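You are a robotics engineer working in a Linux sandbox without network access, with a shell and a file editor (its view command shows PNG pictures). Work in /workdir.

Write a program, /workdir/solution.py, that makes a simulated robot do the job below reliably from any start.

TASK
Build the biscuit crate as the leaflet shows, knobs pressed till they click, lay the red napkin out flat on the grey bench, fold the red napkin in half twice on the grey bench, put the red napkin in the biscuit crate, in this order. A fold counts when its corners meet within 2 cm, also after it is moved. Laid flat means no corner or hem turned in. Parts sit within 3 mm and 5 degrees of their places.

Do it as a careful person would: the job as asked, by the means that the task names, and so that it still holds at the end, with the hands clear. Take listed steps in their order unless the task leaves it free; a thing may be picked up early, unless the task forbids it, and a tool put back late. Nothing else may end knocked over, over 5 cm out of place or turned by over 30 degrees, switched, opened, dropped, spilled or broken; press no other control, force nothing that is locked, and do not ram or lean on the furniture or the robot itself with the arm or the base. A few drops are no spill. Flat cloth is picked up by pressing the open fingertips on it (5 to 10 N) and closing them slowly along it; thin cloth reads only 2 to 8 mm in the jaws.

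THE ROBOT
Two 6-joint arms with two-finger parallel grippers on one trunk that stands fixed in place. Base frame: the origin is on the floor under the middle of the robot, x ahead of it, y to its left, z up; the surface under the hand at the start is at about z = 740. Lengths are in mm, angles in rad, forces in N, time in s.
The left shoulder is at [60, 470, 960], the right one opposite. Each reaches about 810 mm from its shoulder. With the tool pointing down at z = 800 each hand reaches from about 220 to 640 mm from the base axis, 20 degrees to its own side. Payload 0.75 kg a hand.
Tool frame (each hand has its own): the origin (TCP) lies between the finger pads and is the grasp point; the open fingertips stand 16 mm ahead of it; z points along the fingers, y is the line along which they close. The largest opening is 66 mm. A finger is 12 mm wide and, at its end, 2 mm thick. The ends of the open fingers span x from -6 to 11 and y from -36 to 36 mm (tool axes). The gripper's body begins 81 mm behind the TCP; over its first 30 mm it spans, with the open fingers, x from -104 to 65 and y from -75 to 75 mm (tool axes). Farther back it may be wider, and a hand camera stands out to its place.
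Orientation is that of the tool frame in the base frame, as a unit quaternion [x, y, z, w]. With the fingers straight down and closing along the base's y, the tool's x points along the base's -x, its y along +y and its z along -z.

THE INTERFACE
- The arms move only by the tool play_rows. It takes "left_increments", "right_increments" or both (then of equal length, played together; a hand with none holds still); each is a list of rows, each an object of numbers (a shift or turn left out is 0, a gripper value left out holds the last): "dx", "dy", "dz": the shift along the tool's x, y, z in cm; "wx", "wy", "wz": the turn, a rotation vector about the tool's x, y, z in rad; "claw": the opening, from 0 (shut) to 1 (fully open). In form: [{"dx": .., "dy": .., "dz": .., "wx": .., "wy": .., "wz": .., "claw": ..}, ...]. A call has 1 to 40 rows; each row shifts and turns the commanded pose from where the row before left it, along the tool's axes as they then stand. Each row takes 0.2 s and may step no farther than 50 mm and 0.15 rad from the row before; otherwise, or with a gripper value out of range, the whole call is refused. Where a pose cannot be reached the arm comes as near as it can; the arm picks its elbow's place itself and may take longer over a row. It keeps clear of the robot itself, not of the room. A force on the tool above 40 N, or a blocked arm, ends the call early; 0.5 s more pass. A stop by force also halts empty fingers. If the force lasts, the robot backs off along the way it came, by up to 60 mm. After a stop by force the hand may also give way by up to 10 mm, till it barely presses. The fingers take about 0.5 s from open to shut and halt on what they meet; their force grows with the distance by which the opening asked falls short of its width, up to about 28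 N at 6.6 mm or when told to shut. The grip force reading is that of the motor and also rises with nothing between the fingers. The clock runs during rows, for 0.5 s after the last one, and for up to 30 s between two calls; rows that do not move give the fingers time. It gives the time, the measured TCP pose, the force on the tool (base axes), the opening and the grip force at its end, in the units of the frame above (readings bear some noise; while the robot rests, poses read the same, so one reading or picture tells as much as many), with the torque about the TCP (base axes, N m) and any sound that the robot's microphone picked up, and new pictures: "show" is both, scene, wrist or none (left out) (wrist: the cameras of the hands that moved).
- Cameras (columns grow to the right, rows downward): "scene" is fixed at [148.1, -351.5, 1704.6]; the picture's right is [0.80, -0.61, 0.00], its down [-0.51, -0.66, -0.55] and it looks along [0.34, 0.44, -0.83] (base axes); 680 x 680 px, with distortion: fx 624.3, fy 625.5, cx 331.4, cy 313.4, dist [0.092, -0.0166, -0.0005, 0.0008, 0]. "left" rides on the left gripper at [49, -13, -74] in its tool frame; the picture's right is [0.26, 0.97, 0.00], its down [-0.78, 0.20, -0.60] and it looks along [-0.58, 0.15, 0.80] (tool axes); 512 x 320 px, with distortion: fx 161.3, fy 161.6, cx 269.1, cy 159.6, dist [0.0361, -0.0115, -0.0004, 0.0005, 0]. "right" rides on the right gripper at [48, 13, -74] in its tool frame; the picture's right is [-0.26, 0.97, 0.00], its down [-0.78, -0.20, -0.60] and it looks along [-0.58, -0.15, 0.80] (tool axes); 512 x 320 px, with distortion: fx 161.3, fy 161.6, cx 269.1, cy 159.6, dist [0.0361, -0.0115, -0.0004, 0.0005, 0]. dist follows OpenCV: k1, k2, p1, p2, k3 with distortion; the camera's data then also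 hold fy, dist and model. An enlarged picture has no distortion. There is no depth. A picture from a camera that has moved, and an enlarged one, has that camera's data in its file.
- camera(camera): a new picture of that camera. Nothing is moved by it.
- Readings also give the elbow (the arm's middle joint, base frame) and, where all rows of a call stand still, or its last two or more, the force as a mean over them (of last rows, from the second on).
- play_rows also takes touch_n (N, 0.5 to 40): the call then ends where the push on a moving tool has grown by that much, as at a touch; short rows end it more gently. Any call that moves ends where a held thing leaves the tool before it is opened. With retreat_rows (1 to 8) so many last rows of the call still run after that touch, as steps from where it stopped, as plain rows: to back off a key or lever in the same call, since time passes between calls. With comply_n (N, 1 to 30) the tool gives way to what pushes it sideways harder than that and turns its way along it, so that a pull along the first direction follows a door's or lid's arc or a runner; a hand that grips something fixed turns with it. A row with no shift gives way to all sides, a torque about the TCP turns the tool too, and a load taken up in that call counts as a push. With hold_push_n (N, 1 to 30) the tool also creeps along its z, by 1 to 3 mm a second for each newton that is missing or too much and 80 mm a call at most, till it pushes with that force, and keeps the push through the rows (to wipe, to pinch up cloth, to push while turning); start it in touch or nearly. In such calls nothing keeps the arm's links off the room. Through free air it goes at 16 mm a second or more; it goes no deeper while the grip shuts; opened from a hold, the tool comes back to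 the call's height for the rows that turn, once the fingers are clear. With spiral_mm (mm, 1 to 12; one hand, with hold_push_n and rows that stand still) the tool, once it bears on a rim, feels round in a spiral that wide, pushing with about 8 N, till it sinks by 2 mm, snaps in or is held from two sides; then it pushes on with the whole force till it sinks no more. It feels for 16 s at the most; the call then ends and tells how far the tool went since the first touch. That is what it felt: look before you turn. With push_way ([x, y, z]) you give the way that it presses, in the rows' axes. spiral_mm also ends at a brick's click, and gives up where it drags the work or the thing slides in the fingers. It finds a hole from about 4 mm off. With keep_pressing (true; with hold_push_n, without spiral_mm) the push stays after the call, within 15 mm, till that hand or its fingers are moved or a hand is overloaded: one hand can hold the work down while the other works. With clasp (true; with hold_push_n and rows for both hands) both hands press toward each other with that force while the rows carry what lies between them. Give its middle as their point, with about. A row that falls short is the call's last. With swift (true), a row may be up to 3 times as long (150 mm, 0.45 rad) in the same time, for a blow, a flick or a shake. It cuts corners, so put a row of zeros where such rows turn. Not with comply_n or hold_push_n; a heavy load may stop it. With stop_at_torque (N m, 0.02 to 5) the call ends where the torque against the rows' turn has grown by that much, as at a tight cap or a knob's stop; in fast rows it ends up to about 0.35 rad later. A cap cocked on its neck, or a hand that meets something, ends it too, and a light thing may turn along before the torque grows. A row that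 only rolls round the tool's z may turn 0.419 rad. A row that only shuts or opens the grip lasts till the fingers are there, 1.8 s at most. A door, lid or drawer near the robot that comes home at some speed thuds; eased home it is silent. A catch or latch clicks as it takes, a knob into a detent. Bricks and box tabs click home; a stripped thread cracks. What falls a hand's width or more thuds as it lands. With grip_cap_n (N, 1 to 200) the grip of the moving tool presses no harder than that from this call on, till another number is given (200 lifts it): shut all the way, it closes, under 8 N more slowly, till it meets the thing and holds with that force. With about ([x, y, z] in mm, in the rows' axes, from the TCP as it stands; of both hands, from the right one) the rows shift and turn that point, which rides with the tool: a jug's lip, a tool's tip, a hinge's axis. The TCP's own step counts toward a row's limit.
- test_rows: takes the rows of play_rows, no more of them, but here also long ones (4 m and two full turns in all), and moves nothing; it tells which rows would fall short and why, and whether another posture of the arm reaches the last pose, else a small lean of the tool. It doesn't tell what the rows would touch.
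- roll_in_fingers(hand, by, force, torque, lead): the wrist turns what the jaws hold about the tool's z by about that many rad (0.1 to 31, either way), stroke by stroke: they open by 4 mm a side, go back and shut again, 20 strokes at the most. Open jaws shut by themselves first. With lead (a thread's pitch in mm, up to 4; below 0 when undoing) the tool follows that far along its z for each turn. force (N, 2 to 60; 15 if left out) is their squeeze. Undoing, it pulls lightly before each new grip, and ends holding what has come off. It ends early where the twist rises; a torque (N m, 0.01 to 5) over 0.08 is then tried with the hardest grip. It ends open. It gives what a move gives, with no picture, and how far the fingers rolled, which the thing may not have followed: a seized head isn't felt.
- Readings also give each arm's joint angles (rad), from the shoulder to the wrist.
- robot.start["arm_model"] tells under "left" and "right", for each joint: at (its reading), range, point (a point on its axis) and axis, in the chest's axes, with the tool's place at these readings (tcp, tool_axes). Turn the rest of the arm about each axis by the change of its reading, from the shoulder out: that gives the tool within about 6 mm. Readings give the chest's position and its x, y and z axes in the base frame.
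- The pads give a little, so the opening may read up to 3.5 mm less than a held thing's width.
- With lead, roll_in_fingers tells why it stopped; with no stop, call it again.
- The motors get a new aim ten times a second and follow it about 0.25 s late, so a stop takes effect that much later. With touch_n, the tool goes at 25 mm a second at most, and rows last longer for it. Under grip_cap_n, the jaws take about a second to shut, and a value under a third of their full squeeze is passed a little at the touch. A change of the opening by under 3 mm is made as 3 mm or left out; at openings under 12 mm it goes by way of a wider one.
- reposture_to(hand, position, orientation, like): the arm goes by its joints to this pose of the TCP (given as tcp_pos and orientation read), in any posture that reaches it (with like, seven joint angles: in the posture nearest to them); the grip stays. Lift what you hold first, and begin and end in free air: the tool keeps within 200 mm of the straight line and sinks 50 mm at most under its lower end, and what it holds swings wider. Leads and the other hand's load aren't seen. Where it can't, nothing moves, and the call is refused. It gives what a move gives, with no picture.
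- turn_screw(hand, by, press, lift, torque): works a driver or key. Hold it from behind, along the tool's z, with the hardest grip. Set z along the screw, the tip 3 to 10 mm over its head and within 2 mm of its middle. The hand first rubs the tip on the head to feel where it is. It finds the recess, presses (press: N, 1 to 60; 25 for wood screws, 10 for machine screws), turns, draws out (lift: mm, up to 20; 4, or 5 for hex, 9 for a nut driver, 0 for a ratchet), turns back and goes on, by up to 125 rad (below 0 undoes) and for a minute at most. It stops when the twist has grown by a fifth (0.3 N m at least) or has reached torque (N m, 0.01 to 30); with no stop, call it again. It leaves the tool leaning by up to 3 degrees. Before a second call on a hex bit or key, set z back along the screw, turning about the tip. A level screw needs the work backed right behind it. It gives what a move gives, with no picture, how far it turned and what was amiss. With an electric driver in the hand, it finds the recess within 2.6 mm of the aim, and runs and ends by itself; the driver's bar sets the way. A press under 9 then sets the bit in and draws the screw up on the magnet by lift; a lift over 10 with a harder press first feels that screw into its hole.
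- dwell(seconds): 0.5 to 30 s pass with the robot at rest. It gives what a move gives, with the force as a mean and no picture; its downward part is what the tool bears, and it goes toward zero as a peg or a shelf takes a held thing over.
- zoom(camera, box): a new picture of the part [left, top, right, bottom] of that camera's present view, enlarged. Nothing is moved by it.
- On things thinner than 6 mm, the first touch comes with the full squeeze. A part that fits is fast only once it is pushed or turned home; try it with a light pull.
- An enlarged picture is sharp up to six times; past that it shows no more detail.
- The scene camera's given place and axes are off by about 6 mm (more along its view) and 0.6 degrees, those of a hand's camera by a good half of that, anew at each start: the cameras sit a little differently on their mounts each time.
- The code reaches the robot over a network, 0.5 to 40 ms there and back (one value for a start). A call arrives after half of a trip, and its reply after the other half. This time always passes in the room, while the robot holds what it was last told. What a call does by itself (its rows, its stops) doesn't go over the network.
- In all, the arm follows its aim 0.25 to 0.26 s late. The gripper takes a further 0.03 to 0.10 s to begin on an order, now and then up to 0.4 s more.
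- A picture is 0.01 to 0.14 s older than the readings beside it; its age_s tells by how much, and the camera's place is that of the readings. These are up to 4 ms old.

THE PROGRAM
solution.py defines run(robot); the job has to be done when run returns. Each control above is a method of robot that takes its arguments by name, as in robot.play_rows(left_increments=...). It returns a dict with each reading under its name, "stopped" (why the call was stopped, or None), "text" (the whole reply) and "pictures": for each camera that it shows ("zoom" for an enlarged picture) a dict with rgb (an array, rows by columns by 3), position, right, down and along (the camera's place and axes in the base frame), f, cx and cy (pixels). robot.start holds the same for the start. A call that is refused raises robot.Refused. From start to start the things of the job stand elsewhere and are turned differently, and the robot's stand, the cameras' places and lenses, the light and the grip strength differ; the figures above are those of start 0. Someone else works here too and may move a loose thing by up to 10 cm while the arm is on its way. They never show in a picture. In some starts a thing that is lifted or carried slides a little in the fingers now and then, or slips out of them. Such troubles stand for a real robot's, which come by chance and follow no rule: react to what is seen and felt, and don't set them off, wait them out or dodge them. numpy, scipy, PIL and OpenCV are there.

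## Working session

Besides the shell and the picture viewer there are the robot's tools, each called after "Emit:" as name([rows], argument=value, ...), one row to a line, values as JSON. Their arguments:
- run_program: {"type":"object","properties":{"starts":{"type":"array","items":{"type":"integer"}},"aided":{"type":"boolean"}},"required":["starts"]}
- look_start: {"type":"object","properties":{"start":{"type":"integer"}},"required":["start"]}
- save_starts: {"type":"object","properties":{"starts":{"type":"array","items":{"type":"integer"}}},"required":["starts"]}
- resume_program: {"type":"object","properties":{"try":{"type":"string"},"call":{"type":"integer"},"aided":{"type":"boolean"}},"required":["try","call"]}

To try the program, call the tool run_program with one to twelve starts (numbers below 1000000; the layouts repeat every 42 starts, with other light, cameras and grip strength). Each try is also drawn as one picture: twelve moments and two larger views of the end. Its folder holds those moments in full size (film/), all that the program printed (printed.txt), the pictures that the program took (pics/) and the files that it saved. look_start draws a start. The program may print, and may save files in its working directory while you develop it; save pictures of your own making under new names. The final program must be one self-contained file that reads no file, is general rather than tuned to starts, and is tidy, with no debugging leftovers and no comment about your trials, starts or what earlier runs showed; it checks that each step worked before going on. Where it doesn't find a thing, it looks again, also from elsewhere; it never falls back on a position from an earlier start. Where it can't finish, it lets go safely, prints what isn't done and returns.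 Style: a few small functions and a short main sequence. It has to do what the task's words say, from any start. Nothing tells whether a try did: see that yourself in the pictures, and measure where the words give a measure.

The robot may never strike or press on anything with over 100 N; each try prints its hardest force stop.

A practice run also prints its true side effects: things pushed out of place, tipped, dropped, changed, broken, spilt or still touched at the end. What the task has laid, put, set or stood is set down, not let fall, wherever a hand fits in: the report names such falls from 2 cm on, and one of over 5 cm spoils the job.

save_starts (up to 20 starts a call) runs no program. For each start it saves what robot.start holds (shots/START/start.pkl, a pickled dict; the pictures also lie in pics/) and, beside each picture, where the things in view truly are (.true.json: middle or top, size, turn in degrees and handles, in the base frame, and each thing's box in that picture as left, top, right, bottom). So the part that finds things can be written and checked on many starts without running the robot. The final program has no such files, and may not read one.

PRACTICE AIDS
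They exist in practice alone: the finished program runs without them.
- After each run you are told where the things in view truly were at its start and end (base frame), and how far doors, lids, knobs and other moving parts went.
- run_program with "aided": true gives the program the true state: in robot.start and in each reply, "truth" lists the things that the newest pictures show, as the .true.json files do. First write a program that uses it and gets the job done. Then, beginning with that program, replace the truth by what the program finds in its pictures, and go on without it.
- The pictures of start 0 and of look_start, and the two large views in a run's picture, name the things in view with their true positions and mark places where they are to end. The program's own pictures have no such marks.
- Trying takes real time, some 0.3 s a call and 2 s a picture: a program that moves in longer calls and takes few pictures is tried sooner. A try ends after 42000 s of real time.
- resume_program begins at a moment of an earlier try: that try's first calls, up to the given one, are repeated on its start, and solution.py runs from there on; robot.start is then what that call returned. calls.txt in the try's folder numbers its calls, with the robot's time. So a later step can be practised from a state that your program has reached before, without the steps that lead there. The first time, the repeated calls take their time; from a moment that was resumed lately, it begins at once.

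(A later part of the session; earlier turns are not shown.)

```bash
cd /workdir; cat lib/l_napkin.py lib/m_hold.py
```

```text
# ---------------------------------------------------------------- seeing the napkin

SIDE, CHECK, STRIPE = 327.0, 38.5, 12.0  # the napkin's side, and the pitch and width of its pale stripes
DOT = 1.5                                # mm to a pixel of the map
MAP = np.stack(np.meshgrid(np.arange(190, 730, DOT), np.arange(-700, 380, DOT), [BENCH + 1]), -1)[:, :, 0]


def weave(u, v):
    """The dye at a point, measured from the napkin's white corner: 0 is white or off the napkin, 1 is red."""
    inside = (np.minimum(u, v) > 0) & (np.maximum(u, v) < SIDE)
    return np.float32(inside * (0.5 * (u % CHECK > STRIPE) + 0.5 * (v % CHECK > STRIPE)))


def disc(radius):
    return cv2.getStructuringElement(cv2.MORPH_ELLIPSE, (2 * int(radius / DOT) + 1,) * 2)


def sample(chart, points):
    """The values of a map at a sheet of points."""
    return cv2.remap(np.float32(chart), np.float32((points[..., :2] - MAP[0, 0, :2]) / DOT), None, cv2.INTER_LINEAR)


def patch(T, half):
    """A square sheet of points round the origin of T, one for each pixel."""
    span = np.arange(-int(half / DOT), int(half / DOT) + 1) * DOT
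    return apply(T, np.stack(np.meshgrid(span, span, [0]), -1)[:, :, 0])


def unlike(dye, free, pattern, weights):
    """For each place of a pattern on a map, how much they differ where the view is free, and how much of the view is free."""
    over = lambda chart, kernel: cv2.filter2D(np.float32(chart), -1, np.float32(kernel), borderType=cv2.BORDER_CONSTANT)
    seen = np.maximum(over(free, weights), 1e-3)
    squares = over(free * dye ** 2, weights) - 2 * over(free * dye, weights * pattern) + over(free, weights * pattern ** 2)
    return np.sqrt(np.maximum(squares, 0) / seen), seen / weights.sum()


class Look:
    """The bench as it would look from straight above: its dye, where the view is free, and where the napkin is."""

    def __init__(self, things, picture, eye, floor=0.0):
        at = np.float32(picture.project(MAP + floor * Z, eye) - 0.5)
        flat = lambda image: cv2.remap(np.float32(image), at, None, cv2.INTER_LINEAR)
        hidden = (paint(things, lambda p: picture.project(p, eye), eye, tuple(picture.size)) >= 0) | (picture.likeness("robot") > 0.5)
        self.free = flat(~ndimage.binary_dilation(ndimage.binary_opening(hidden, iterations=2), iterations=3)) > 0.99
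        self.dye = flat(picture.likeness("pink") + picture.likeness("red")) * self.free / 2
        cloth = (self.dye > 0.25) & (cv2.dilate(np.uint8(self.dye > 0.75), disc(14)) > 0)
        labels = ndimage.label(cv2.morphologyEx(np.uint8(cloth), cv2.MORPH_CLOSE, disc(9)))[0]
        self.mask = ndimage.binary_fill_holes(labels == 1 + np.argmax(np.bincount(labels.ravel(), minlength=2)[1:]))
        self.points = MAP[self.mask]
        self.area = len(self.points) * DOT ** 2
        self.picture, self.eye = picture, eye

    def outline(self):
        pixels = max(cv2.findContours(np.uint8(self.mask), cv2.RETR_EXTERNAL, cv2.CHAIN_APPROX_NONE)[0], key=len)[:, 0]
        return ndimage.gaussian_filter1d(MAP[pixels[:, 1], pixels[:, 0]], 2, axis=0, mode="wrap")

    def corners(self):
        """The napkin's own corners that lie open on the bench, the clearest first: how unlike the pattern each is,
        its pose (x and y along its hems), and its number in the round of four."""
        window = ndimage.find_objects(cv2.dilate(np.uint8(self.mask), disc(45)))[0]
        trials = []
        for number, angle in itertools.product(range(4), range(0, 360, 4)):
            local = patch(frame(R=turn(Z, -angle)), 58)
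            depth = local[..., :2].min(-1)
            weights = (depth > -13) * ramp(np.linalg.norm(local, axis=-1), 58, 30)
            uv = (local - [SIDE / 2, SIDE / 2, 0]) @ turn(Z, 90 * number).T + SIDE / 2
            pattern = cv2.GaussianBlur(weave(uv[..., 0], uv[..., 1]), (0, 0), 1.2)
            differs, seen = unlike(self.dye[window], self.free[window], pattern, weights)
            trials.append(np.where(seen > 0.85, differs, 1))
        least, which = np.min(trials, axis=0), np.argmin(trials, axis=0)
        best = (least < 0.2) & (least == ndimage.minimum_filter(least, int(60 / DOT)))
        found = [(float(d), frame(p, turn(Z, 4 * (k % 90))), k // 90) for d, p, k in zip(least[best], MAP[window][best], which[best])]
        return sorted(found, key=lambda corner: corner[0])

    def squares(self):
        """The middles of the whole red squares."""
        _, _, stats, middles = cv2.connectedComponentsWithStats(np.uint8(self.mask & (self.dye > 0.75)), connectivity=4)
        share = stats[:, 4] * (DOT / (CHECK - STRIPE)) ** 2
        return MAP[0, 0, :2] + DOT * middles[(share > 0.55) & (share < 1.45)]

    def edge(self, point, inward):
        """Where the napkin begins along a line through a point; None if it does not begin near there."""
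        steps = np.arange(-36, 37.0)
        line_up = apply(frame(point, turn(Z, inward)), np.stack(np.meshgrid(steps, np.arange(-13, 14), [0]), -1)[:, :, 0])
        cloth = (2 * (sample(self.dye, line_up).mean(0) > 0.2) - 1) * (sample(self.free, line_up).mean(0) > 0.5)
        at = np.argmin(np.cumsum(cloth))
        if 8 <= at < len(steps) - 9 and cloth[at - 8:at].mean() < -0.5 < 0.5 < cloth[at + 1:at + 9].mean():
            return point + (steps[at] + 0.5) * level(inward)

    def box(self):
        """The four corners of the napkin as it lies: near right, far right, far left, near left."""
        points = np.c_[cv2.boxPoints(cv2.minAreaRect(np.float32(self.points[:, :2]))), [BENCH + 1] * 4]
        return self.trued(points[[np.argmax(points @ level(wrap(heading(points[1] - points[0]), 90) + a)) for a in (-135, -45, 45, 135)]])

    def trued(self, points):
        """Four rough corners, each moved on to the edges next to it where these are to be seen."""
        corners = points.copy()
        for i, side in itertools.product(range(4), (-1, 1)):
            along, across = (unit(points[(i + k) % 4] - points[i]) for k in (side, -side))
            found = self.edge(points[i] + 30 * along + 8 * across, heading(across))
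            corners[i] += 0 if found is None else (found - points[i]) @ across * across
        return corners


def grid_of(places):
    """Numbers the middles of red squares by row and column, from 0. Also gives the grid's two steps."""
    steps = (places[:, None] - places).reshape(-1, 2) @ [1, 1j]
    axes = turn(Z, np.degrees(np.angle((steps[np.abs(np.abs(steps) - CHECK) < 5] ** 4).sum())) / 4)[:2, :2]
    checks = places @ axes / CHECK
    numbers = np.round(checks - np.angle(np.exp(2j * np.pi * checks).sum(0)) / (2 * np.pi))
    return numbers - numbers.min(0), CHECK * axes.T


def lies_flat(look):
    """Whether all the napkin's squares are to be seen, in their rows, and no corner or hem is missing round them."""
    places = look.squares()
    log('   squares', len(places), 'area', look.area / SIDE ** 2)
    if len(places) != 64:
        return False
    numbers, steps = grid_of(places)
    bends = places - numbers @ steps
    uv = np.stack(np.meshgrid(*[np.arange(-9, SIDE + 9, DOT)] * 2, indexing="ij"), -1)
    pattern, seen = weave(uv[..., 0], uv[..., 1]), []
    for flips in itertools.product((0, 1), repeat=2):
        checks = (uv - (CHECK + STRIPE) / 2) / CHECK
        checks = np.where(flips, 7 - checks, checks)
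        weights = np.exp(-2.5 * np.linalg.norm(checks[..., None, :] - numbers, axis=-1))
        seen.append(sample(look.dye, checks @ steps + weights @ bends / weights.sum(-1, keepdims=True)))
    dye = min(seen, key=lambda chart: np.abs(chart - pattern).mean())
    missing = cv2.distanceTransform(np.uint8((dye < 0.15) & (cv2.blur(pattern, (3, 3)) > 0.2)), cv2.DIST_L2, 5).max() * DOT
    log('   flat: ripple', float(np.ptp(bends, axis=0).max()), 'missing', float(missing), numbers.max(0))
    return numbers.max() == 7 and np.ptp(bends, axis=0).max() < 20 and missing < 6.5


def look_with(cell, arm, middle, half, floor=0.0):
    """A look at a square of the bench with a hand's camera, or with the scene camera."""
    picture, eye = cell.views([np.r_[middle[:2], BENCH] + block([-half, half], [-half, half], [0])], [arm] if arm else [], not arm)[0]
    look = Look([thing for thing in cell.things if thing is not cell.base or not floor], picture, eye.T, floor)
    draw_look(look, middle, half)
    return look


def look_over(cell, arm, spot, half=190, floor=0.0):
    """A look from above with a free hand."""
    target = np.r_[spot[:2], BENCH]
    poses = [aimed(arm, target, 140 + half, heading(arm.shoulder - target), elevation) for elevation in (75, 65, 55, 45)]
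    arm.swing(next((T for T in poses if arm.posture(T) is not None), poses[-1]))
    arm.grip(OPENING, 1)
    return look_with(cell, arm, target, half, floor)


def find_napkin(cell, middle=(460, -100), half=360):
    """Takes the hands out of the way and looks for the napkin: with the scene camera, then with each hand."""
    cell.room_over = relief(cell.things)
    for arm, spot in ((None, middle), (cell.right, (560, -400)), (cell.left, (480, 100))):
        park(*cell.arms)
        look = look_over(cell, arm, spot, 260) if arm else look_with(cell, None, spot, half)
        if look.area > 0.1 * SIDE ** 2:
            return look
    raise Failed("the napkin is not to be seen")


# ---------------------------------------------------------------- holding the napkin
# A stance is a tool pose as six numbers that can be blended: the place of the fingertips,
# the hand's lean (a level rotation vector) and its turn about the upright (degrees).

TIPS = frame([3.75, 0, TIP])             # the middle of the fingers' ends, in the tool's frame
HOVER = BENCH + 115
BRINK = 258.0                            # fingertips are set down beyond this, clear of the bench's edge
LEANS = np.arange(-0.72, 0.73, 0.08)
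DEPTH = 30.0                             # how much of a single hem a hand takes
GRIPS = {1: 2.0, 2: 3.0, 4: 3.0}         # the opening that holds so many layers without creasing them


def side_of(arm):
    return 1 if arm.side == "left" else -1


def tipped(toward, angle):
    """The lean that takes the hand's body toward a level direction."""
    return angle * np.cross(Z, toward)[:2]


def posed(stance):
    return frame(stance[:3], rotation([*stance[3:5], 0]) @ pointing_down(stance[5])) @ inv(TIPS)


def within_roll(arm, point, yaw, limit=180):
    """The turn about the upright as the wrist has to reach it, with the hand at a point."""
    waist = heading(point - arm.shoulder)
    return waist + np.clip(wrap(yaw - waist), -limit, limit)


def stance_of(arm):
    axes, point = arm.goal[:3, :3], (arm.goal @ TIPS)[:3, 3]
    lean = unit(np.cross(-Z, axes[:, 2])) * np.arccos(np.clip(-axes[2, 2], -1, 1))
    return np.r_[point, lean[:2], within_roll(arm, point, heading(-rotation(-lean) @ axes[:, 0]))]


def moved(stance, by):
    return stance + np.r_[by, 0, 0, 0]


def eased(arm, stance):
    """The stance with the hand leaning back toward its shoulder as far as the arm needs."""
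    def effort(tilt):
        q = arm.posture(posed(stance + tilt * back))
        return np.inf if q is None else strain(q) + 3 * tilt ** 2
    back = np.r_[0, 0, 0, np.cross(level(heading(stance[:3] - arm.shoulder)), Z)]
    return stance + min(np.arange(0, 1.4, 0.06), key=effort) * back


def holding(arm, point, inward, lean=(0, 0)):
    """A stance with the fingertips at a point and the inner finger toward a heading."""
    return eased(arm, np.r_[point, lean, within_roll(arm, np.array(point), inward - 90 * arm.inner, 160)])


def at_height(arm, height):
    now = stance_of(arm)
    return eased(arm, moved(now, (BENCH + height - now[2]) * Z))


def unblocked(arms):
    """After a stop: cloth that shifts in the fingers is no reason to break off, but anything else is."""
    arm = next(iter(arms))
    if "left the tool" not in arm.stopped:
        raise Failed("a hand has met something")
    return arm


def glide(routes, step=14.0, rest=1, width=None):
    """Takes one or both hands through their stances, in step with each other."""
    paths = {arm: [stance_of(arm)] for arm in routes}
    for stops in zip(*routes.values()):
        changes = [np.abs(stop - path[-1]) for stop, path in zip(stops, paths.values())]
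        count = 1 + int(max(max(np.linalg.norm(d[:3]) / step, np.hypot(*d[3:5]) / 0.08, d[5] / 6) for d in changes))
        for stop, path in zip(stops, paths.values()):
            path += list(np.linspace(path[-1], stop, count + 1)[1:])
    paths = {arm: [posed(s) for s in path[1:] + path[-1:] * rest] for arm, path in paths.items()}
    while not play(paths, width):
        arm = unblocked(paths)
        done = np.argmin([np.linalg.norm(gap(arm.pose, T)[:3]) for T in paths[arm]])
        paths = {arm: path[done:] for arm, path in paths.items()}


def bear(arms, force):
    """Has the fingertips, which rest on something, press on it with this force."""
    aims = {}
    for arm in arms:
        start, arm.goal = arm.aim, shifted(arm.goal, (arm.pose[2, 3] - arm.goal[2, 3]) * Z)
        arm.aims([arm.goal], False)
        step = gap(start, arm.leaning(-force * Z))
        aims[arm] = [nudged(start, k * step) for k in (0, 0.25, 0.5, 0.75, 1, 1)]
    send({arm: [arm.goal] for arm in arms}, aims)


def come_near(stances, width):
    glide({arm: [moved(stance, 12 * Z)] for arm, stance in stances.items()}, width=width)
    for arm in stances:
        arm.settle()


def touch(stances):
    """Sets the fingertips down afresh, wherever they stand."""
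    glide({arm: [moved(stance_of(arm), max(stance[2] + 7 - stance_of(arm)[2], 0) * Z), moved(stance, 7 * Z), moved(stance, -5 * Z)]
           for arm, stance in stances.items()}, 3, 2)


def lift_off(arms, height):
    for arm in arms:
        arm.trim = np.zeros(6)
    glide({arm: [moved(stance_of(arm), k ** 1.6 * height * Z) for k in np.linspace(0.2, 1, 6)] for arm in arms}, rest=0)


def back_off(arms, height=100):
    glide({arm: [at_height(arm, max(height, stance_of(arm)[2] - BENCH))] for arm in arms}, 20, 0)


def footing(cell, arm, spot, inward, opening, inners=(1, -1), leans=LEANS):
    """The easiest way to set both fingertips on the bench round a spot, in line with a heading:
    its cost, the stance, and which finger is ahead."""
    hand, ways = hand_points(opening), [(np.inf, None, 0)]
    for inner, lean in itertools.product(inners, leans if spot[0] - abs(level(inward)[0]) * opening / 2 > BRINK else ()):
        stance = np.r_[spot[:2], BENCH + 2 + 5 * abs(lean), lean * level(inward)[:2], within_roll(arm, spot, inward - 90 * inner)]
        cost = 4 * lean ** 2 + column(arm, posed(stance), HOVER)[0]
        if cost < ways[-1][0] and cell.room_over(apply(posed(stance), hand[hand[:, 2] < -5])) > 8:
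            ways.append((cost, stance, inner))
    return ways[-1]


def tilted(arm, stance, slope):
    """The stance with the inner fingertip raised and the outer one lowered."""
    return stance + np.r_[0, 0, 0, tipped(-arm.inner * level(stance[5] + 90), slope), 0]


def tip_height(arm, finger):
    """How high the inner (1) or the outer (-1) fingertip is."""
    return apply(arm.pose @ TIPS, finger * arm.inner * (arm.width / 2 + 1) * Y)[2]


def straddle(stances, opening, layers):
    """Presses the outer fingertip of each hand on the bench and the inner one on the cloth, having felt how high each is.
    Gives how much higher the inner one is set."""
    come_near(stances, opening)
    touch({arm: tilted(arm, stance, (3 + 0.7 * layers) / opening) for arm, stance in stances.items()})
    bench = {arm: tip_height(arm, -1) for arm in stances}
    stances = {arm: moved(stance, (bench[arm] - BENCH) * Z) for arm, stance in stances.items()}
    touch({arm: tilted(arm, stance, (0.7 * layers - 2.5) / opening) for arm, stance in stances.items()})
    rises = {arm: tip_height(arm, 1) - bench[arm] + 0.7 for arm in stances}
    touch({arm: tilted(arm, stance, rises[arm] / opening) for arm, stance in stances.items()})
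    bear(stances, 6)
    log('  straddle', *[np.array([bench[a] - BENCH, rises[a] - 0.7, tip_height(a, -1) - bench[a], tip_height(a, 1) - bench[a]]) for a in stances])
    return rises


def gather(rises, opening, grip):
    """Shuts each hand, keeping the inner finger on the cloth and the outer one, which goes most of the way, on the bench."""
    starts = {arm: (tilted(arm, stance_of(arm), -rise / opening), arm.trim) for arm, rise in rises.items()}
    pose = lambda arm, w: posed(moved(tilted(arm, starts[arm][0], rises[arm] / max(w, 0.55 * opening)),
                                      (opening - w) / 4 * arm.inner * level(starts[arm][0][5] + 90)))
    for _ in range(4):
        widths = np.r_[np.arange(max(arm.width for arm in rises) - 4, 12, -4), grip, grip, grip]
        for arm in rises:
            arm.trim = starts[arm][1]
        if play({arm: [pose(arm, w) for w in widths] for arm in rises}, widths, False):
            break
        if "force" in arm.stopped:
            play({arm: [arm.goal] * 4 for arm in rises}, grip, False)
            break
    for arm in rises:
        for wider in (5, 8, 12):         # a fold that stands across the jaws tips over when it is let loose
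            if arm.width > grip + 3:
                log('  JAM', arm.side, arm.width)
                arm.grip(arm.width + wider, lead=False)
                any(arm.play([arm.goal] * 4, grip, False) for _ in range(2))


def scoop(cell, hems, depth=DEPTH, layers=1, inners=None, leans=None):
    """Takes the napkin by a place on its edge for each hand (given with the heading into the cloth): one finger pins it,
    the other slides in over the bench and pushes the edge up against the first. False if an edge is not there."""
    opening = min(depth + 16, OPENING)

    def plan(arm, point, inners):
        inward = hems[arm][1]
        spot = point + (depth + 1 - opening / 2) * level(inward)
        cost, stance, arm.inner = footing(cell, arm, spot, inward, opening, inners, [leans[arm]] if leans else LEANS)
        log('  plan', arm.side, cost, stance, arm.inner)
        return stance

    stances = {arm: plan(arm, hems[arm][0], [inners[arm]] if inners else (1, -1)) for arm in hems}
    if any(stance is None for stance in stances.values()):
        return False
    for arm, stance in stances.items():
        swing_over(arm, posed(stance), HOVER)
    glide({arm: [moved(stance, 55 * Z)] for arm, stance in stances.items()}, 20, 2, OPENING)
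    edges = {arm: look_with(cell, arm, hem[0], 60).edge(*hem) for arm, hem in hems.items()}
    log('  edges', *hems.values(), *edges.values())
    stances = {arm: None if edge is None else plan(arm, edge, [arm.inner]) for arm, edge in edges.items()}
    if any(stance is None for stance in stances.values()):
        back_off(hems)
        return False
    gather(straddle(stances, opening, layers), opening, GRIPS[layers])
    w = [arm.width for arm in hems]
    lift_off(hems, 24)
    log('  SCOOPED', depth, w, [arm.width for arm in hems], [arm.squeeze for arm in hems]); peek(hems, 'up')
    return True


def let_go(*arms):
    """Opens the hands just over the bench, so that what they hold springs out flat."""
    if any(stance_of(arm)[2] > BENCH + 36 for arm in arms):
        glide({arm: [at_height(arm, 28)] for arm in arms}, 10)
    any(play({arm: [arm.goal] * 3 for arm in arms}, 60) for _ in range(2))
    back_off(arms)


def slide(routes):
    """Sets the shut fingertips of one or both hands on the napkin and draws it over the bench through their stances."""
    for arm, route in routes.items():
        swing_over(arm, posed(route[0]), HOVER)
    firsts = {arm: route[0] for arm, route in routes.items()}
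    come_near(firsts, 0)
    touch(firsts)
    bear(routes, 1.5)
    glide({arm: [moved(stance, (stance_of(arm)[2] - route[0][2]) * Z) for stance in route[1:]] for arm, route in routes.items()}, 7)
    lift_off(routes, 40)
    back_off(routes)
```

```bash
cd /workdir; cat lib/n_flat.py lib/o_fold.py lib/dev.py exp/w1.py exp/w2.py
```

```text
# ---------------------------------------------------------------- laying the napkin flat

NEAR_HEM = 292.0                         # the napkin is laid out from here
INSET = 26.0                             # a corner is held this far along its hem
SPAN = SIDE - INSET - DEPTH - 6          # how far apart the hands are when they hold two corners of one hem


def by_corner(T, along=INSET):
    """The places on a corner's two hems where it can be taken, each with the heading into the cloth."""
    return [(apply(T, along * hem), heading(T[:3, :3] @ inward)) for hem, inward in ((X, Y), (Y, X))]


def hardship(cell, arm, hem):
    return footing(cell, arm, hem[0] + (DEPTH / 2 - 7) * level(hem[1]), hem[1], DEPTH + 16)[0]


def take_best(cell, offers):
    """Of offers (cost, arm, place on the napkin's edge), takes the one that is easiest. Gives the arm, or None."""
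    rated = [(cost + hardship(cell, arm, hem) + cell.chance.uniform(0, 0.7), arm, hem) for cost, arm, hem in offers]
    cost, arm, hem = min(rated, key=lambda offer: offer[0], default=(np.inf, None, None))
    log('take best', cost, arm and arm.side, hem)
    return arm if cost < 9 and scoop(cell, {arm: hem}, DEPTH + cell.chance.uniform(0, 8)) else None


def edge_offers(look, arms):
    """Places all round the napkin's outline, the outermost the cheapest."""
    outline, middle = look.outline(), look.points.mean(0)
    far = np.linalg.norm(outline - middle, axis=1)
    picks = np.flatnonzero(far == ndimage.maximum_filter1d(far, 25, mode="wrap"))
    inward = lambda p: heading(look.points[np.linalg.norm(look.points - p, axis=1) < 45].mean(0) - p)
    return [(5 - 3 * far[i] / far.max(), arm, (outline[i], inward(outline[i]))) for i in np.union1d(picks, np.arange(0, len(far), 60)) for arm in arms]


def corner_offers(corners, arms):
    return [(40 * max(differs - 0.13, 0), arm, hem) for differs, T, _ in corners for hem in by_corner(T) for arm in arms]


def hang(arm):
    """Lifts the napkin till it hangs free from one hand."""
    now = stance_of(arm)
    inward = now[5] + 90 * arm.inner
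    glide({arm: [holding(arm, [min(now[0], 590), now[1], z], inward) for z in (BENCH + 200, BENCH + 445)]}, 22)


def trail(arm, start, end):
    """Lowers the hanging napkin on a slope from one place to another, so that its lowest corner lies open behind."""
    start, end = np.r_[start, BENCH], np.r_[end, BENCH]
    inward, now = heading(start - end), stance_of(arm)
    over = holding(arm, start + 445 * Z, inward)
    glide({arm: [holding(arm, [now[0], max(now[1], min(start[1], -190)), now[2]], now[5] + 90 * arm.inner), over]}, 22, 5)
    glide({arm: [holding(arm, start + k * (end - start) + up * Z, inward) for k, up in ((0.25, 385), (0.6, 270), (1, 120))]})


def put_aside(cell):
    """Sees to it that the napkin is out of the crate's way, at the far right of the bench."""
    for _ in range(8):
        look = find_napkin(cell)
        nap(cell.robot, 'aside'); log('in lane', np.sum(look.points[:, 0] < 535) * DOT ** 2, look.area)
        if np.sum(look.points[:, 0] < 535) * DOT ** 2 < 300:
            return
        arm = take_best(cell, corner_offers(look.corners(), [cell.right]) + edge_offers(look, [cell.right]))
        if arm:
            hang(arm)
            trail(arm, (640, -170), (660, -480))
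            let_go(arm)
    raise Failed("the napkin is in the crate's way")


def straight_run(look, T, hem):
    """How far a corner's hem runs straight along the napkin's outline."""
    outline = apply(inv(T), look.outline())
    along = outline[np.abs(outline @ (X + Y - hem)) < 7] @ hem
    along = np.sort(np.r_[20, along[along > 20], np.inf])
    return along[np.argmax(np.diff(along) > 14)]


def both_at(hands, x, up, inward, half=SPAN / 2, toe=0):
    """Stances for two hands side by side, the cloth leaving them toward a heading."""
    return {arm: holding(arm, [x, side_of(arm) * half, BENCH + up], inward - side_of(arm) * toe * np.cos(np.radians(inward))) for arm in hands}


def carry(stops, **options):
    return glide({arm: [stop[arm] for stop in stops] for arm in stops[0]}, **options)


def lay_out(cell, toe):
    """Hangs the napkin from the two corners that the hands hold, and brushes it down onto the bench toward the robot."""
    at = lambda *stops: [both_at(cell.arms, x, up, 0, toe=toe) for x, up in stops]
    back_off(cell.arms, 110)
    carry(at((480, 330), (655, 320)), step=24, rest=5)
    nap(cell.robot, 'hang2')
    carry(at((555, 258), (465, 205), (375, 115), (330, 55), (NEAR_HEM + DEPTH + 2, 26)), step=12)
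    let_go(*cell.arms)


def tail_offers(look, holder, other):
    """Places on the hems next to the corner that trails behind the holding hand, the farther from that corner the better."""
    tails = [T for _, T, _ in look.corners() if np.linalg.norm(T[:3, 3] - stance_of(holder)[:3]) > 340]
    runs = [(min(straight_run(look, T, hem) - 22, 130), T, k) for T in tails[:1] for k, hem in enumerate((X, Y))]
    log('runs', [r[0] for r in runs])
    return [((130 - run) / 20, other, by_corner(T, max(run, 55))[k]) for run, T, k in runs if run > 35]


def apex_offers(look, other):
    """Places by the corner that lies nearest to the robot."""
    outline = look.outline()
    apex = outline[np.argmin(outline[:, 0])]
    near = [corner for corner in look.corners() if corner[1][0, 3] < apex[0] + 30]
    log('apex', apex, [(round(d, 2), T[:2, 3].round()) for d, T, _ in near])
    return corner_offers(near[:1], [other]) + [(5, other, (apex, 0))]


def next_corner(cell, holder):
    """With one corner in a hand, gets a neighbouring one into the other. The opposite corner trails behind; held beside that one,
    the napkin hangs with one of its other corners lowest, and laid down, it shows that corner."""
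    other, side = next(arm for arm in cell.arms if arm is not holder), side_of(holder)
    park(other)
    hang(holder)
    trail(holder, (320, -150 * side), (575, 205 * side))
    nap(cell.robot, 'kite')
    if not any(take_best(cell, tail_offers(look_over(cell, other, (400, -50 * side)), holder, other)) for _ in range(2)):
        return False
    at = lambda *stops: [both_at(cell.arms, x, up, 180, 148, 50) for x, up in stops]
    back_off(cell.arms, 110)
    carry(at((400, 300), (275, 295)), step=20, rest=5)
    carry(at((380, 230), (500, 130), (590, 30)))
    nap(cell.robot, 'tri')
    let_go(other)
    return any(take_best(cell, apex_offers(look_over(cell, other, (370, 0)), other)) for _ in range(2))


def take_hem(cell, corners):
    """Takes two corners that lie open at the ends of one hem, one with each hand."""
    offers = []
    for (_, left, _), (_, right, _) in itertools.permutations(corners, 2):
        across = left[:3, 3] - right[:3, 3]
        if 270 < np.linalg.norm(across) < SIDE + 15 and across[1] > 0.65 * np.linalg.norm(across):
            hems = [max(by_corner(T), key=lambda hem: (hem[0] - T[:3, 3]) @ way) for T, way in ((left, -across), (right, across))]
            if all(abs(level(inward) @ unit(across)) < 0.45 for _, inward in hems) and level(hems[0][1]) @ level(hems[1][1]) > 0:
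                offers.append((sum(map(hardship, [cell] * 2, cell.arms, hems)) - level(hems[0][1])[0] + cell.chance.uniform(0, 1), hems))
    cost, hems = min(offers, key=lambda offer: offer[0], default=(np.inf, None))
    log('take hem', cost, hems)
    return None if cost > 12 else scoop(cell, dict(zip(cell.arms, hems)))


def in_place(corners):
    """Whether the napkin lies square to the robot, with its near corners where the hands can take them."""
    near = corners[[0, 3]]
    return np.all(np.abs(near[:, 0] - NEAR_HEM - 10) < 27) and abs(near[:, 1].mean()) < 55


def lay_flat(cell):
    """Works on the napkin, however it lies, till it is flat."""
    for _ in range(14):
        look = find_napkin(cell)
        nap(cell.robot, 'round')
        if lies_flat(look) and in_place(look.box()):
            return
        corners = look.corners()
        log('CORNERS', [(round(d, 2), T[:2, 3].round(), round(heading(T[:, 0])), n) for d, T, n in corners])
        taken = take_hem(cell, corners) if look.area > 0.56 * SIDE ** 2 else None
        if taken is None:
            holder = take_best(cell, corner_offers(corners, cell.arms) + edge_offers(look, cell.arms))
            if holder and next_corner(cell, holder):
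                lay_out(cell, 45)
            elif holder:
                let_go(holder)
        elif taken:
            lay_out(cell, 0)
    raise Failed("the napkin is not laid flat")


# ---------------------------------------------------------------- folding the napkin and putting it in

STRIP_AT = frame([NEAR_HEM + SIDE / 2, 15, BENCH + 1], turn(Z, -90))     # x points from the crease to the hems
CRATE_ASIDE = frame([380, -415, BENCH], turn(Z, -3))


def neat(look, layers):
    """Whether the napkin lies as one rectangle of the size that so many layers make, with nothing standing out or missing."""
    corners = look.box()
    sides = np.sort(np.linalg.norm(corners - np.roll(corners, 1, axis=0), axis=1))
    wanted = SIDE / np.array([2, 2, layers / 2, layers / 2])
    log('NEAT', layers, sides - wanted, 'fill', look.area / (sides[:2].mean() * sides[2:].mean()), 'squares', len(look.squares()))
    return np.all(np.abs(sides - wanted - 3) < 14) and look.area > 0.9 * sides[:2].mean() * sides[2:].mean()


def laid_corners(cell, layers):
    """The corners of the napkin, which has to lie flat or neatly folded."""
    look = find_napkin(cell, (450, 0), 270)
    gaps(cell.robot, 'laid%d' % layers)
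    if not (neat(look, layers) if layers > 1 else lies_flat(look)):
        raise Failed("the napkin is not neatly folded")
    return look.box()


def fold_over(cell, corners, layers):
    """Brings the napkin's near end over on to its far end. False if the hands get no hold."""
    left, right = cell.arms
    depth, insets, inners, leans = (DEPTH, (26, 26), (1, 1), (0, 0)) if layers == 1 else (48, (20, 28), (-1, 1), (-0.5, 0))
    inners, leans, across = dict(zip(cell.arms, inners)), dict(zip(cell.arms, leans)), unit(corners[3] - corners[0])
    spots = {left: corners[3] - insets[0] * across, right: corners[0] + insets[1] * across}
    if not scoop(cell, {arm: (spot, heading(across) - 90) for arm, spot in spots.items()}, depth, layers, inners, leans):
        return False
    gaps(cell.robot, 'scooped')
    far_right, far_left = look_with(cell, None, corners[1:3].mean(0), 200).trued(corners)[1:3]
    across = unit(far_left - far_right)
    inward, radius = heading(across) - 90, SIDE / 2 - depth - 5
    log('far', far_right, far_left)
    ends = {right: far_right + (insets[1] + 1.5) * across}
    ends[left] = ends[right] + (np.linalg.norm(spots[left] - spots[right]) - 3) * across
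    arc = [(SIDE / 2 + radius * np.cos(a), radius * np.sin(a)) for a in np.radians([35, 65, 92, 122, 148])] + [(depth + 10, 30)]
    glide({arm: [holding(arm, end - back * level(inward) + up * Z, inward, leans[arm] * level(inward)[:2]) for back, up in arc]
           for arm, end in ends.items()}, 12, 2)
    gaps(cell.robot, 'over'); peek(cell.arms, 'over')
    let_go(*cell.arms)
    return True


def turn_strip(cell, corners):
    """Turns the once folded napkin on the bench till one of its ends is toward the robot and its hems are on the right."""
    sides = corners - np.roll(corners, 1, axis=0)
    start = frame(corners.mean(0), turn(Z, wrap(heading(max(sides, key=np.linalg.norm)) + 135, 180) - 45))
    poses = [nudged(start, k * gap(start, STRIP_AT)) @ np.diag([1, 1 + 0.02 * k, 1, 1]) for k in np.linspace(0, 1, 10)]
    slide({arm: [eased(arm, np.r_[apply(T, spot)[:2], BENCH + 3, tipped(side_of(arm) * Y, 0.28), yaw + heading(T[:, 0])]) for T in poses]
           for arm, spot, yaw in ((cell.left, (0, 110, 0), 90), (cell.right, (-30, -120, 0), 45))})


def fold(cell, layers):
    for _ in range(5):
        corners = laid_corners(cell, layers)
        if layers == 2 and not (in_place(corners) and np.linalg.norm(corners[3] - corners[0]) < 0.7 * SIDE):
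            turn_strip(cell, corners)
        elif fold_over(cell, corners, layers):
            return
    raise Failed("the napkin is not folded")


def take_folded(cell):
    """Takes the folded napkin by the place where its four corners meet, having drawn it to where the hand can stand upright there."""
    arm = cell.right
    for _ in range(5):
        corners = laid_corners(cell, 4)
        inward, by = heading(corners[3] - corners[1]), [490, -115, BENCH + 1] - corners[1]
        if np.linalg.norm(by) > 50:
            lead = max(corners, key=lambda corner: corner @ by)
            first = holding(arm, lead + 42 * unit(corners.mean(0) - lead) + 3 * Z, heading(lead - arm.shoulder) + 90 * arm.inner)
            slide({arm: [first, eased(arm, moved(first, by))]})
        elif scoop(cell, {arm: (corners[1], inward)}, 54, 4, {arm: 1}, {arm: 0}):
            gaps(cell.robot, 'scooped')
            look_with(cell, arm, stance_of(arm)[:3], 125)
            now = stance_of(arm)[:3]
            return glide({arm: [holding(arm, now + along * level(inward) + up * Z, inward) for along, up in ((25, 60), (110, 180), (120, 290))]}, 12)
    raise Failed("the folded napkin is not taken up")


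def put_in(cell):
    """Lays the hanging napkin down from one corner of the crate toward the opposite one."""
    arm = cell.right

    def route(*stops):
        diagonal = cell.base.T @ frame(FLOOR * Z, turn(Z, 135))
        return {arm: [holding(arm, apply(diagonal, [along, 0, up]), heading(diagonal[:, 0])) for along, up in stops]}

    take_folded(cell)
    gaps(cell.robot, 'hang')
    glide(route((70, 320)))
    watch_from(cell, 100)
    find_crate(cell)
    glide(route((70, 320), (100, 215)), 10, 3)
    glide(route((100, 190), (55, 145), (0, 92), (-42, 50), (-58, 26)), 8, 2)
    gaps(cell.robot, 'laid')
    any(arm.play([arm.goal] * 3, 60) for _ in range(2))
    back_off([arm], 180)
    look = look_over(cell, arm, cell.base.T[:3, 3], 150, FLOOR + 3)
    gaps(cell.robot, 'in')
    if not neat(look, 4):
        raise Failed("the napkin does not lie folded in the crate")


import time, pickle, os
np.set_printoptions(precision=1, suppress=True, linewidth=200)
LOG = open('log.txt', 'w')
CLOCK = [0.0, 0]
def log(*a):
    print('%4.0f #%d' % tuple(CLOCK), *['%.2f' % x if isinstance(x, float) else x for x in a], file=LOG); LOG.flush()
class Spy:
    def __init__(s, robot): s.r = robot; s.start = robot.start; s.Refused = robot.Refused
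    def __getattr__(s, n):
        f = getattr(s.r, n)
        def g(**k):
            CLOCK[1] += 1
            r = f(**k)
            if 'clock' in r: CLOCK[0] = r['clock']
            if r.get('stopped'): log('   STOP', n, r['stopped'][:150])
            for l in r.get('text', '').split('\n'):
                if 'sound' in l or 'hear' in l: log('   SOUND', l[:150])
            return r
        return g
def rep(a, tag=''):
    g = gap(a.goal, a.pose)
    log(tag, a.side[0], 'p', a.pose[:3, 3], 'err', g[:3], np.degrees(g[3:]), 'F', a.force, 'w', a.width)
def truths(robot, cam='scene'):
    return robot.camera(camera=cam).get('truth', [])
def truth(robot, name, cam='scene'):
    return [t for t in truths(robot, cam) if t['name'] == name]
def true_frame(t,z=740,dyaw=90):
    return frame([*t['centre'][:2],z],turn(Z,t['yaw']+dyaw))
def deg(g): return np.r_[g[:3], np.degrees(g[3:])]
def draw(name, views, things, others=()):
    ims=[]
    for pic, eye in views:
        im = pic.rgb.copy()
        for t in things:
            pts,px,n,free=visible_edges(t,list(things)+[o for o in others if o not in things],pic,eye.T,False)
            for p,f in zip(px,free):
                x,y=p.astype(int); im[y:y+2,x:x+2]=(0,255,255) if f else (0,0,255)
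        k=400/im.shape[0]
        ims.append(cv2.resize(im,None,fx=k,fy=k,interpolation=cv2.INTER_AREA if k<1 else cv2.INTER_CUBIC))
    cv2.imwrite('v%04d_%s.jpg' % (CLOCK[1], name), np.hstack(ims)[..., ::-1])
def checkpoint(cell, name):
    import copy
    r = cell.robot
    for o in (cell, cell.scene, *cell.arms, *[a.camera for a in cell.arms]): o.robot = None
    shapes = {id(globals()[n]): n for n in ('BASE', 'RAIL', 'RED', 'CREAM', 'GREEN', 'KNOB', 'RACK')}
    state = dict(call=CLOCK[1], scene_eye=cell.scene_eye, things=[(t.T, shapes[id(t.shape)], cell.built.get(t)) for t in cell.things],
                 arms=[{k: v for k, v in a.__dict__.items() if k not in ('camera', 'robot', 'holding')} for a in cell.arms], start=r.start)
    for o in (cell, cell.scene, *cell.arms, *[a.camera for a in cell.arms]): o.robot = r
    pickle.dump(state, open(name + '.pkl', 'wb')); log('CHECKPOINT', name)
def restore(robot, path, call=None):
    state = pickle.load(open(path, 'rb')); now = robot.start
    robot.start = state['start']; CLOCK[1] = call or state['call']
    cell = Cell(robot); cell.scene_eye = state['scene_eye']
    for a, d in zip(cell.arms, state['arms']): a.__dict__.update(d)
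    if call:
        now = robot.dwell(seconds=0.5)
        for a in cell.arms:
            a.read(now); a.goal, a.q, a.aim, a.at, a.trim = a.pose, a.joints, a.told(a.joints), a.joints, np.zeros(6)
    for T, n, place in state['things']:
        t = Guess(T, globals()[n]); cell.things.append(t)
        if place is not None: cell.built[t] = place
        if n == 'BASE': cell.base = t
        if n == 'RACK': cell.rack = t
    return cell
def draw_look(look, middle, half, name='look', marks=()):
    h = half * 1.15; n = 330 if half > 120 else 200
    xs = middle[0] + np.linspace(h, -h, n); ys = middle[1] + np.linspace(h, -h, n)
    P = np.stack(np.broadcast_arrays(xs[:, None], ys[None, :], 741.), -1)
    im = cv2.remap(look.picture.rgb, (look.picture.project(P, look.eye) - 0.5).astype(np.float32), None, cv2.INTER_LINEAR)
    px = lambda p: (int((middle[1] + h - p[1]) * (n - 1) / (2 * h)), int((middle[0] + h - p[0]) * (n - 1) / (2 * h)))
    for T in marks:
        if np.ndim(T) == 1: cv2.circle(im, px(T), 3, (0, 0, 255), 1)
        else:
            for d in (X, Y): cv2.line(im, px(T[:3, 3]), px(apply(T, 30 * d)), (0, 0, 255), 1)
    cv2.imwrite(('v%04d_%s.jpg' if half > 120 or PEEK[0] else 'h%04d_%s.jpg') % (CLOCK[1], name), im[..., ::-1])
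    p = look.picture
    if not marks: pickle.dump(dict(rgb=p.rgb, f=p.f, centre=p.centre, eye=look.eye, white=p.white, middle=middle, half=half), open('v%04d_%s.pkl' % (CLOCK[1], name), 'wb'))
def snap(arm, at, tag, half=55):
    pic = arm.camera.shoot(arm.camera.box_round(np.asarray(at) + block([-half, half], [-half, half], [0, 25]), arm.eye(arm.joints), 0))
    cv2.imwrite('p%04d_%s.jpg' % (CLOCK[1], tag), pic.rgb[..., ::-1])
def gaps(robot, tag):
    t = nap(robot, tag)
    if t:
        C = np.array(t['own_corners'])
        log('      gaps', [round(float(np.linalg.norm(C[i] - C[j]))) for i, j in ((0, 1), (0, 2), (0, 3), (1, 2), (1, 3), (2, 3))])
def nap(robot, tag='', box=None):
    r = robot.camera(camera='scene')
    if tag in ('hang2', 'end') or tag[:1] == '!': cv2.imwrite('v%04d_s_%s.jpg' % (CLOCK[1], tag), np.asarray(r['pictures']['scene']['rgb'])[..., ::-1])
    for t in r.get('truth', []):
        if 'napkin' in t['name']:
            log('   NAP', tag, np.array(t['own_corners']).astype(int).tolist(), t['lies_open'], t['top_z']); return t
PEEK = [False]; P = {}
def peek(arms, tag, half=40):
    if PEEK[0]:
        for a in arms: snap(a, stance_of(a)[:3] - 8 * Z, tag + a.side[0], half); rep(a, '    ' + tag)
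def next_params():
    import json
    todo = json.load(open('/workdir/tmp/params.json')); json.dump(todo[1:], open('/workdir/tmp/params.json', 'w'))
    P.update(todo[0]); log('PARAMS', todo[0])
def zoomed(cell, at, tag, half=200):
    pic = cell.scene.shoot(cell.scene.box_round(np.asarray(at) + block([-half, half], [-half, half], [0]), cell.scene_eye, 0))
    cv2.imwrite('p%04d_%s.jpg' % (CLOCK[1], tag), pic.rgb[..., ::-1])


def run(robot):
    robot = Spy(robot)
    cell = Cell(robot); L, R = cell.arms
    park(R); park(L)
    parts = survey(cell)
    calibrate(cell, L, cell.base); park(L); calibrate(cell, R, cell.base)
    try:
        put_aside(cell); checkpoint(cell, 'aside')
        watch_from(cell, 130)
        move_crate(cell, R, frame([385, 0, BENCH], turn(Z, -3)))
        move_crate(cell, R, CRATE_ASIDE); checkpoint(cell, 'swapped')
        cloth(cell)
    except Failed as e:
        log('FAILED', e); print('FAILED', e)


def cloth(cell, first=0):
    for k, step in list(enumerate((lambda: lay_flat(cell), lambda: fold(cell, 1), lambda: fold(cell, 2), lambda: put_in(cell))))[first:]:
        log('==== step', k); step(); checkpoint(cell, 'step%d' % k)
    park(*cell.arms)


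def run(robot):
    robot = Spy(robot); next_params()
    cell = restore(robot, '/workdir/runs/' + P['from']); L, R = cell.arms
    try:
        cloth(cell, P.get('first', 0))
    except Failed as e:
        log('FAILED', e); print('FAILED', e)
```

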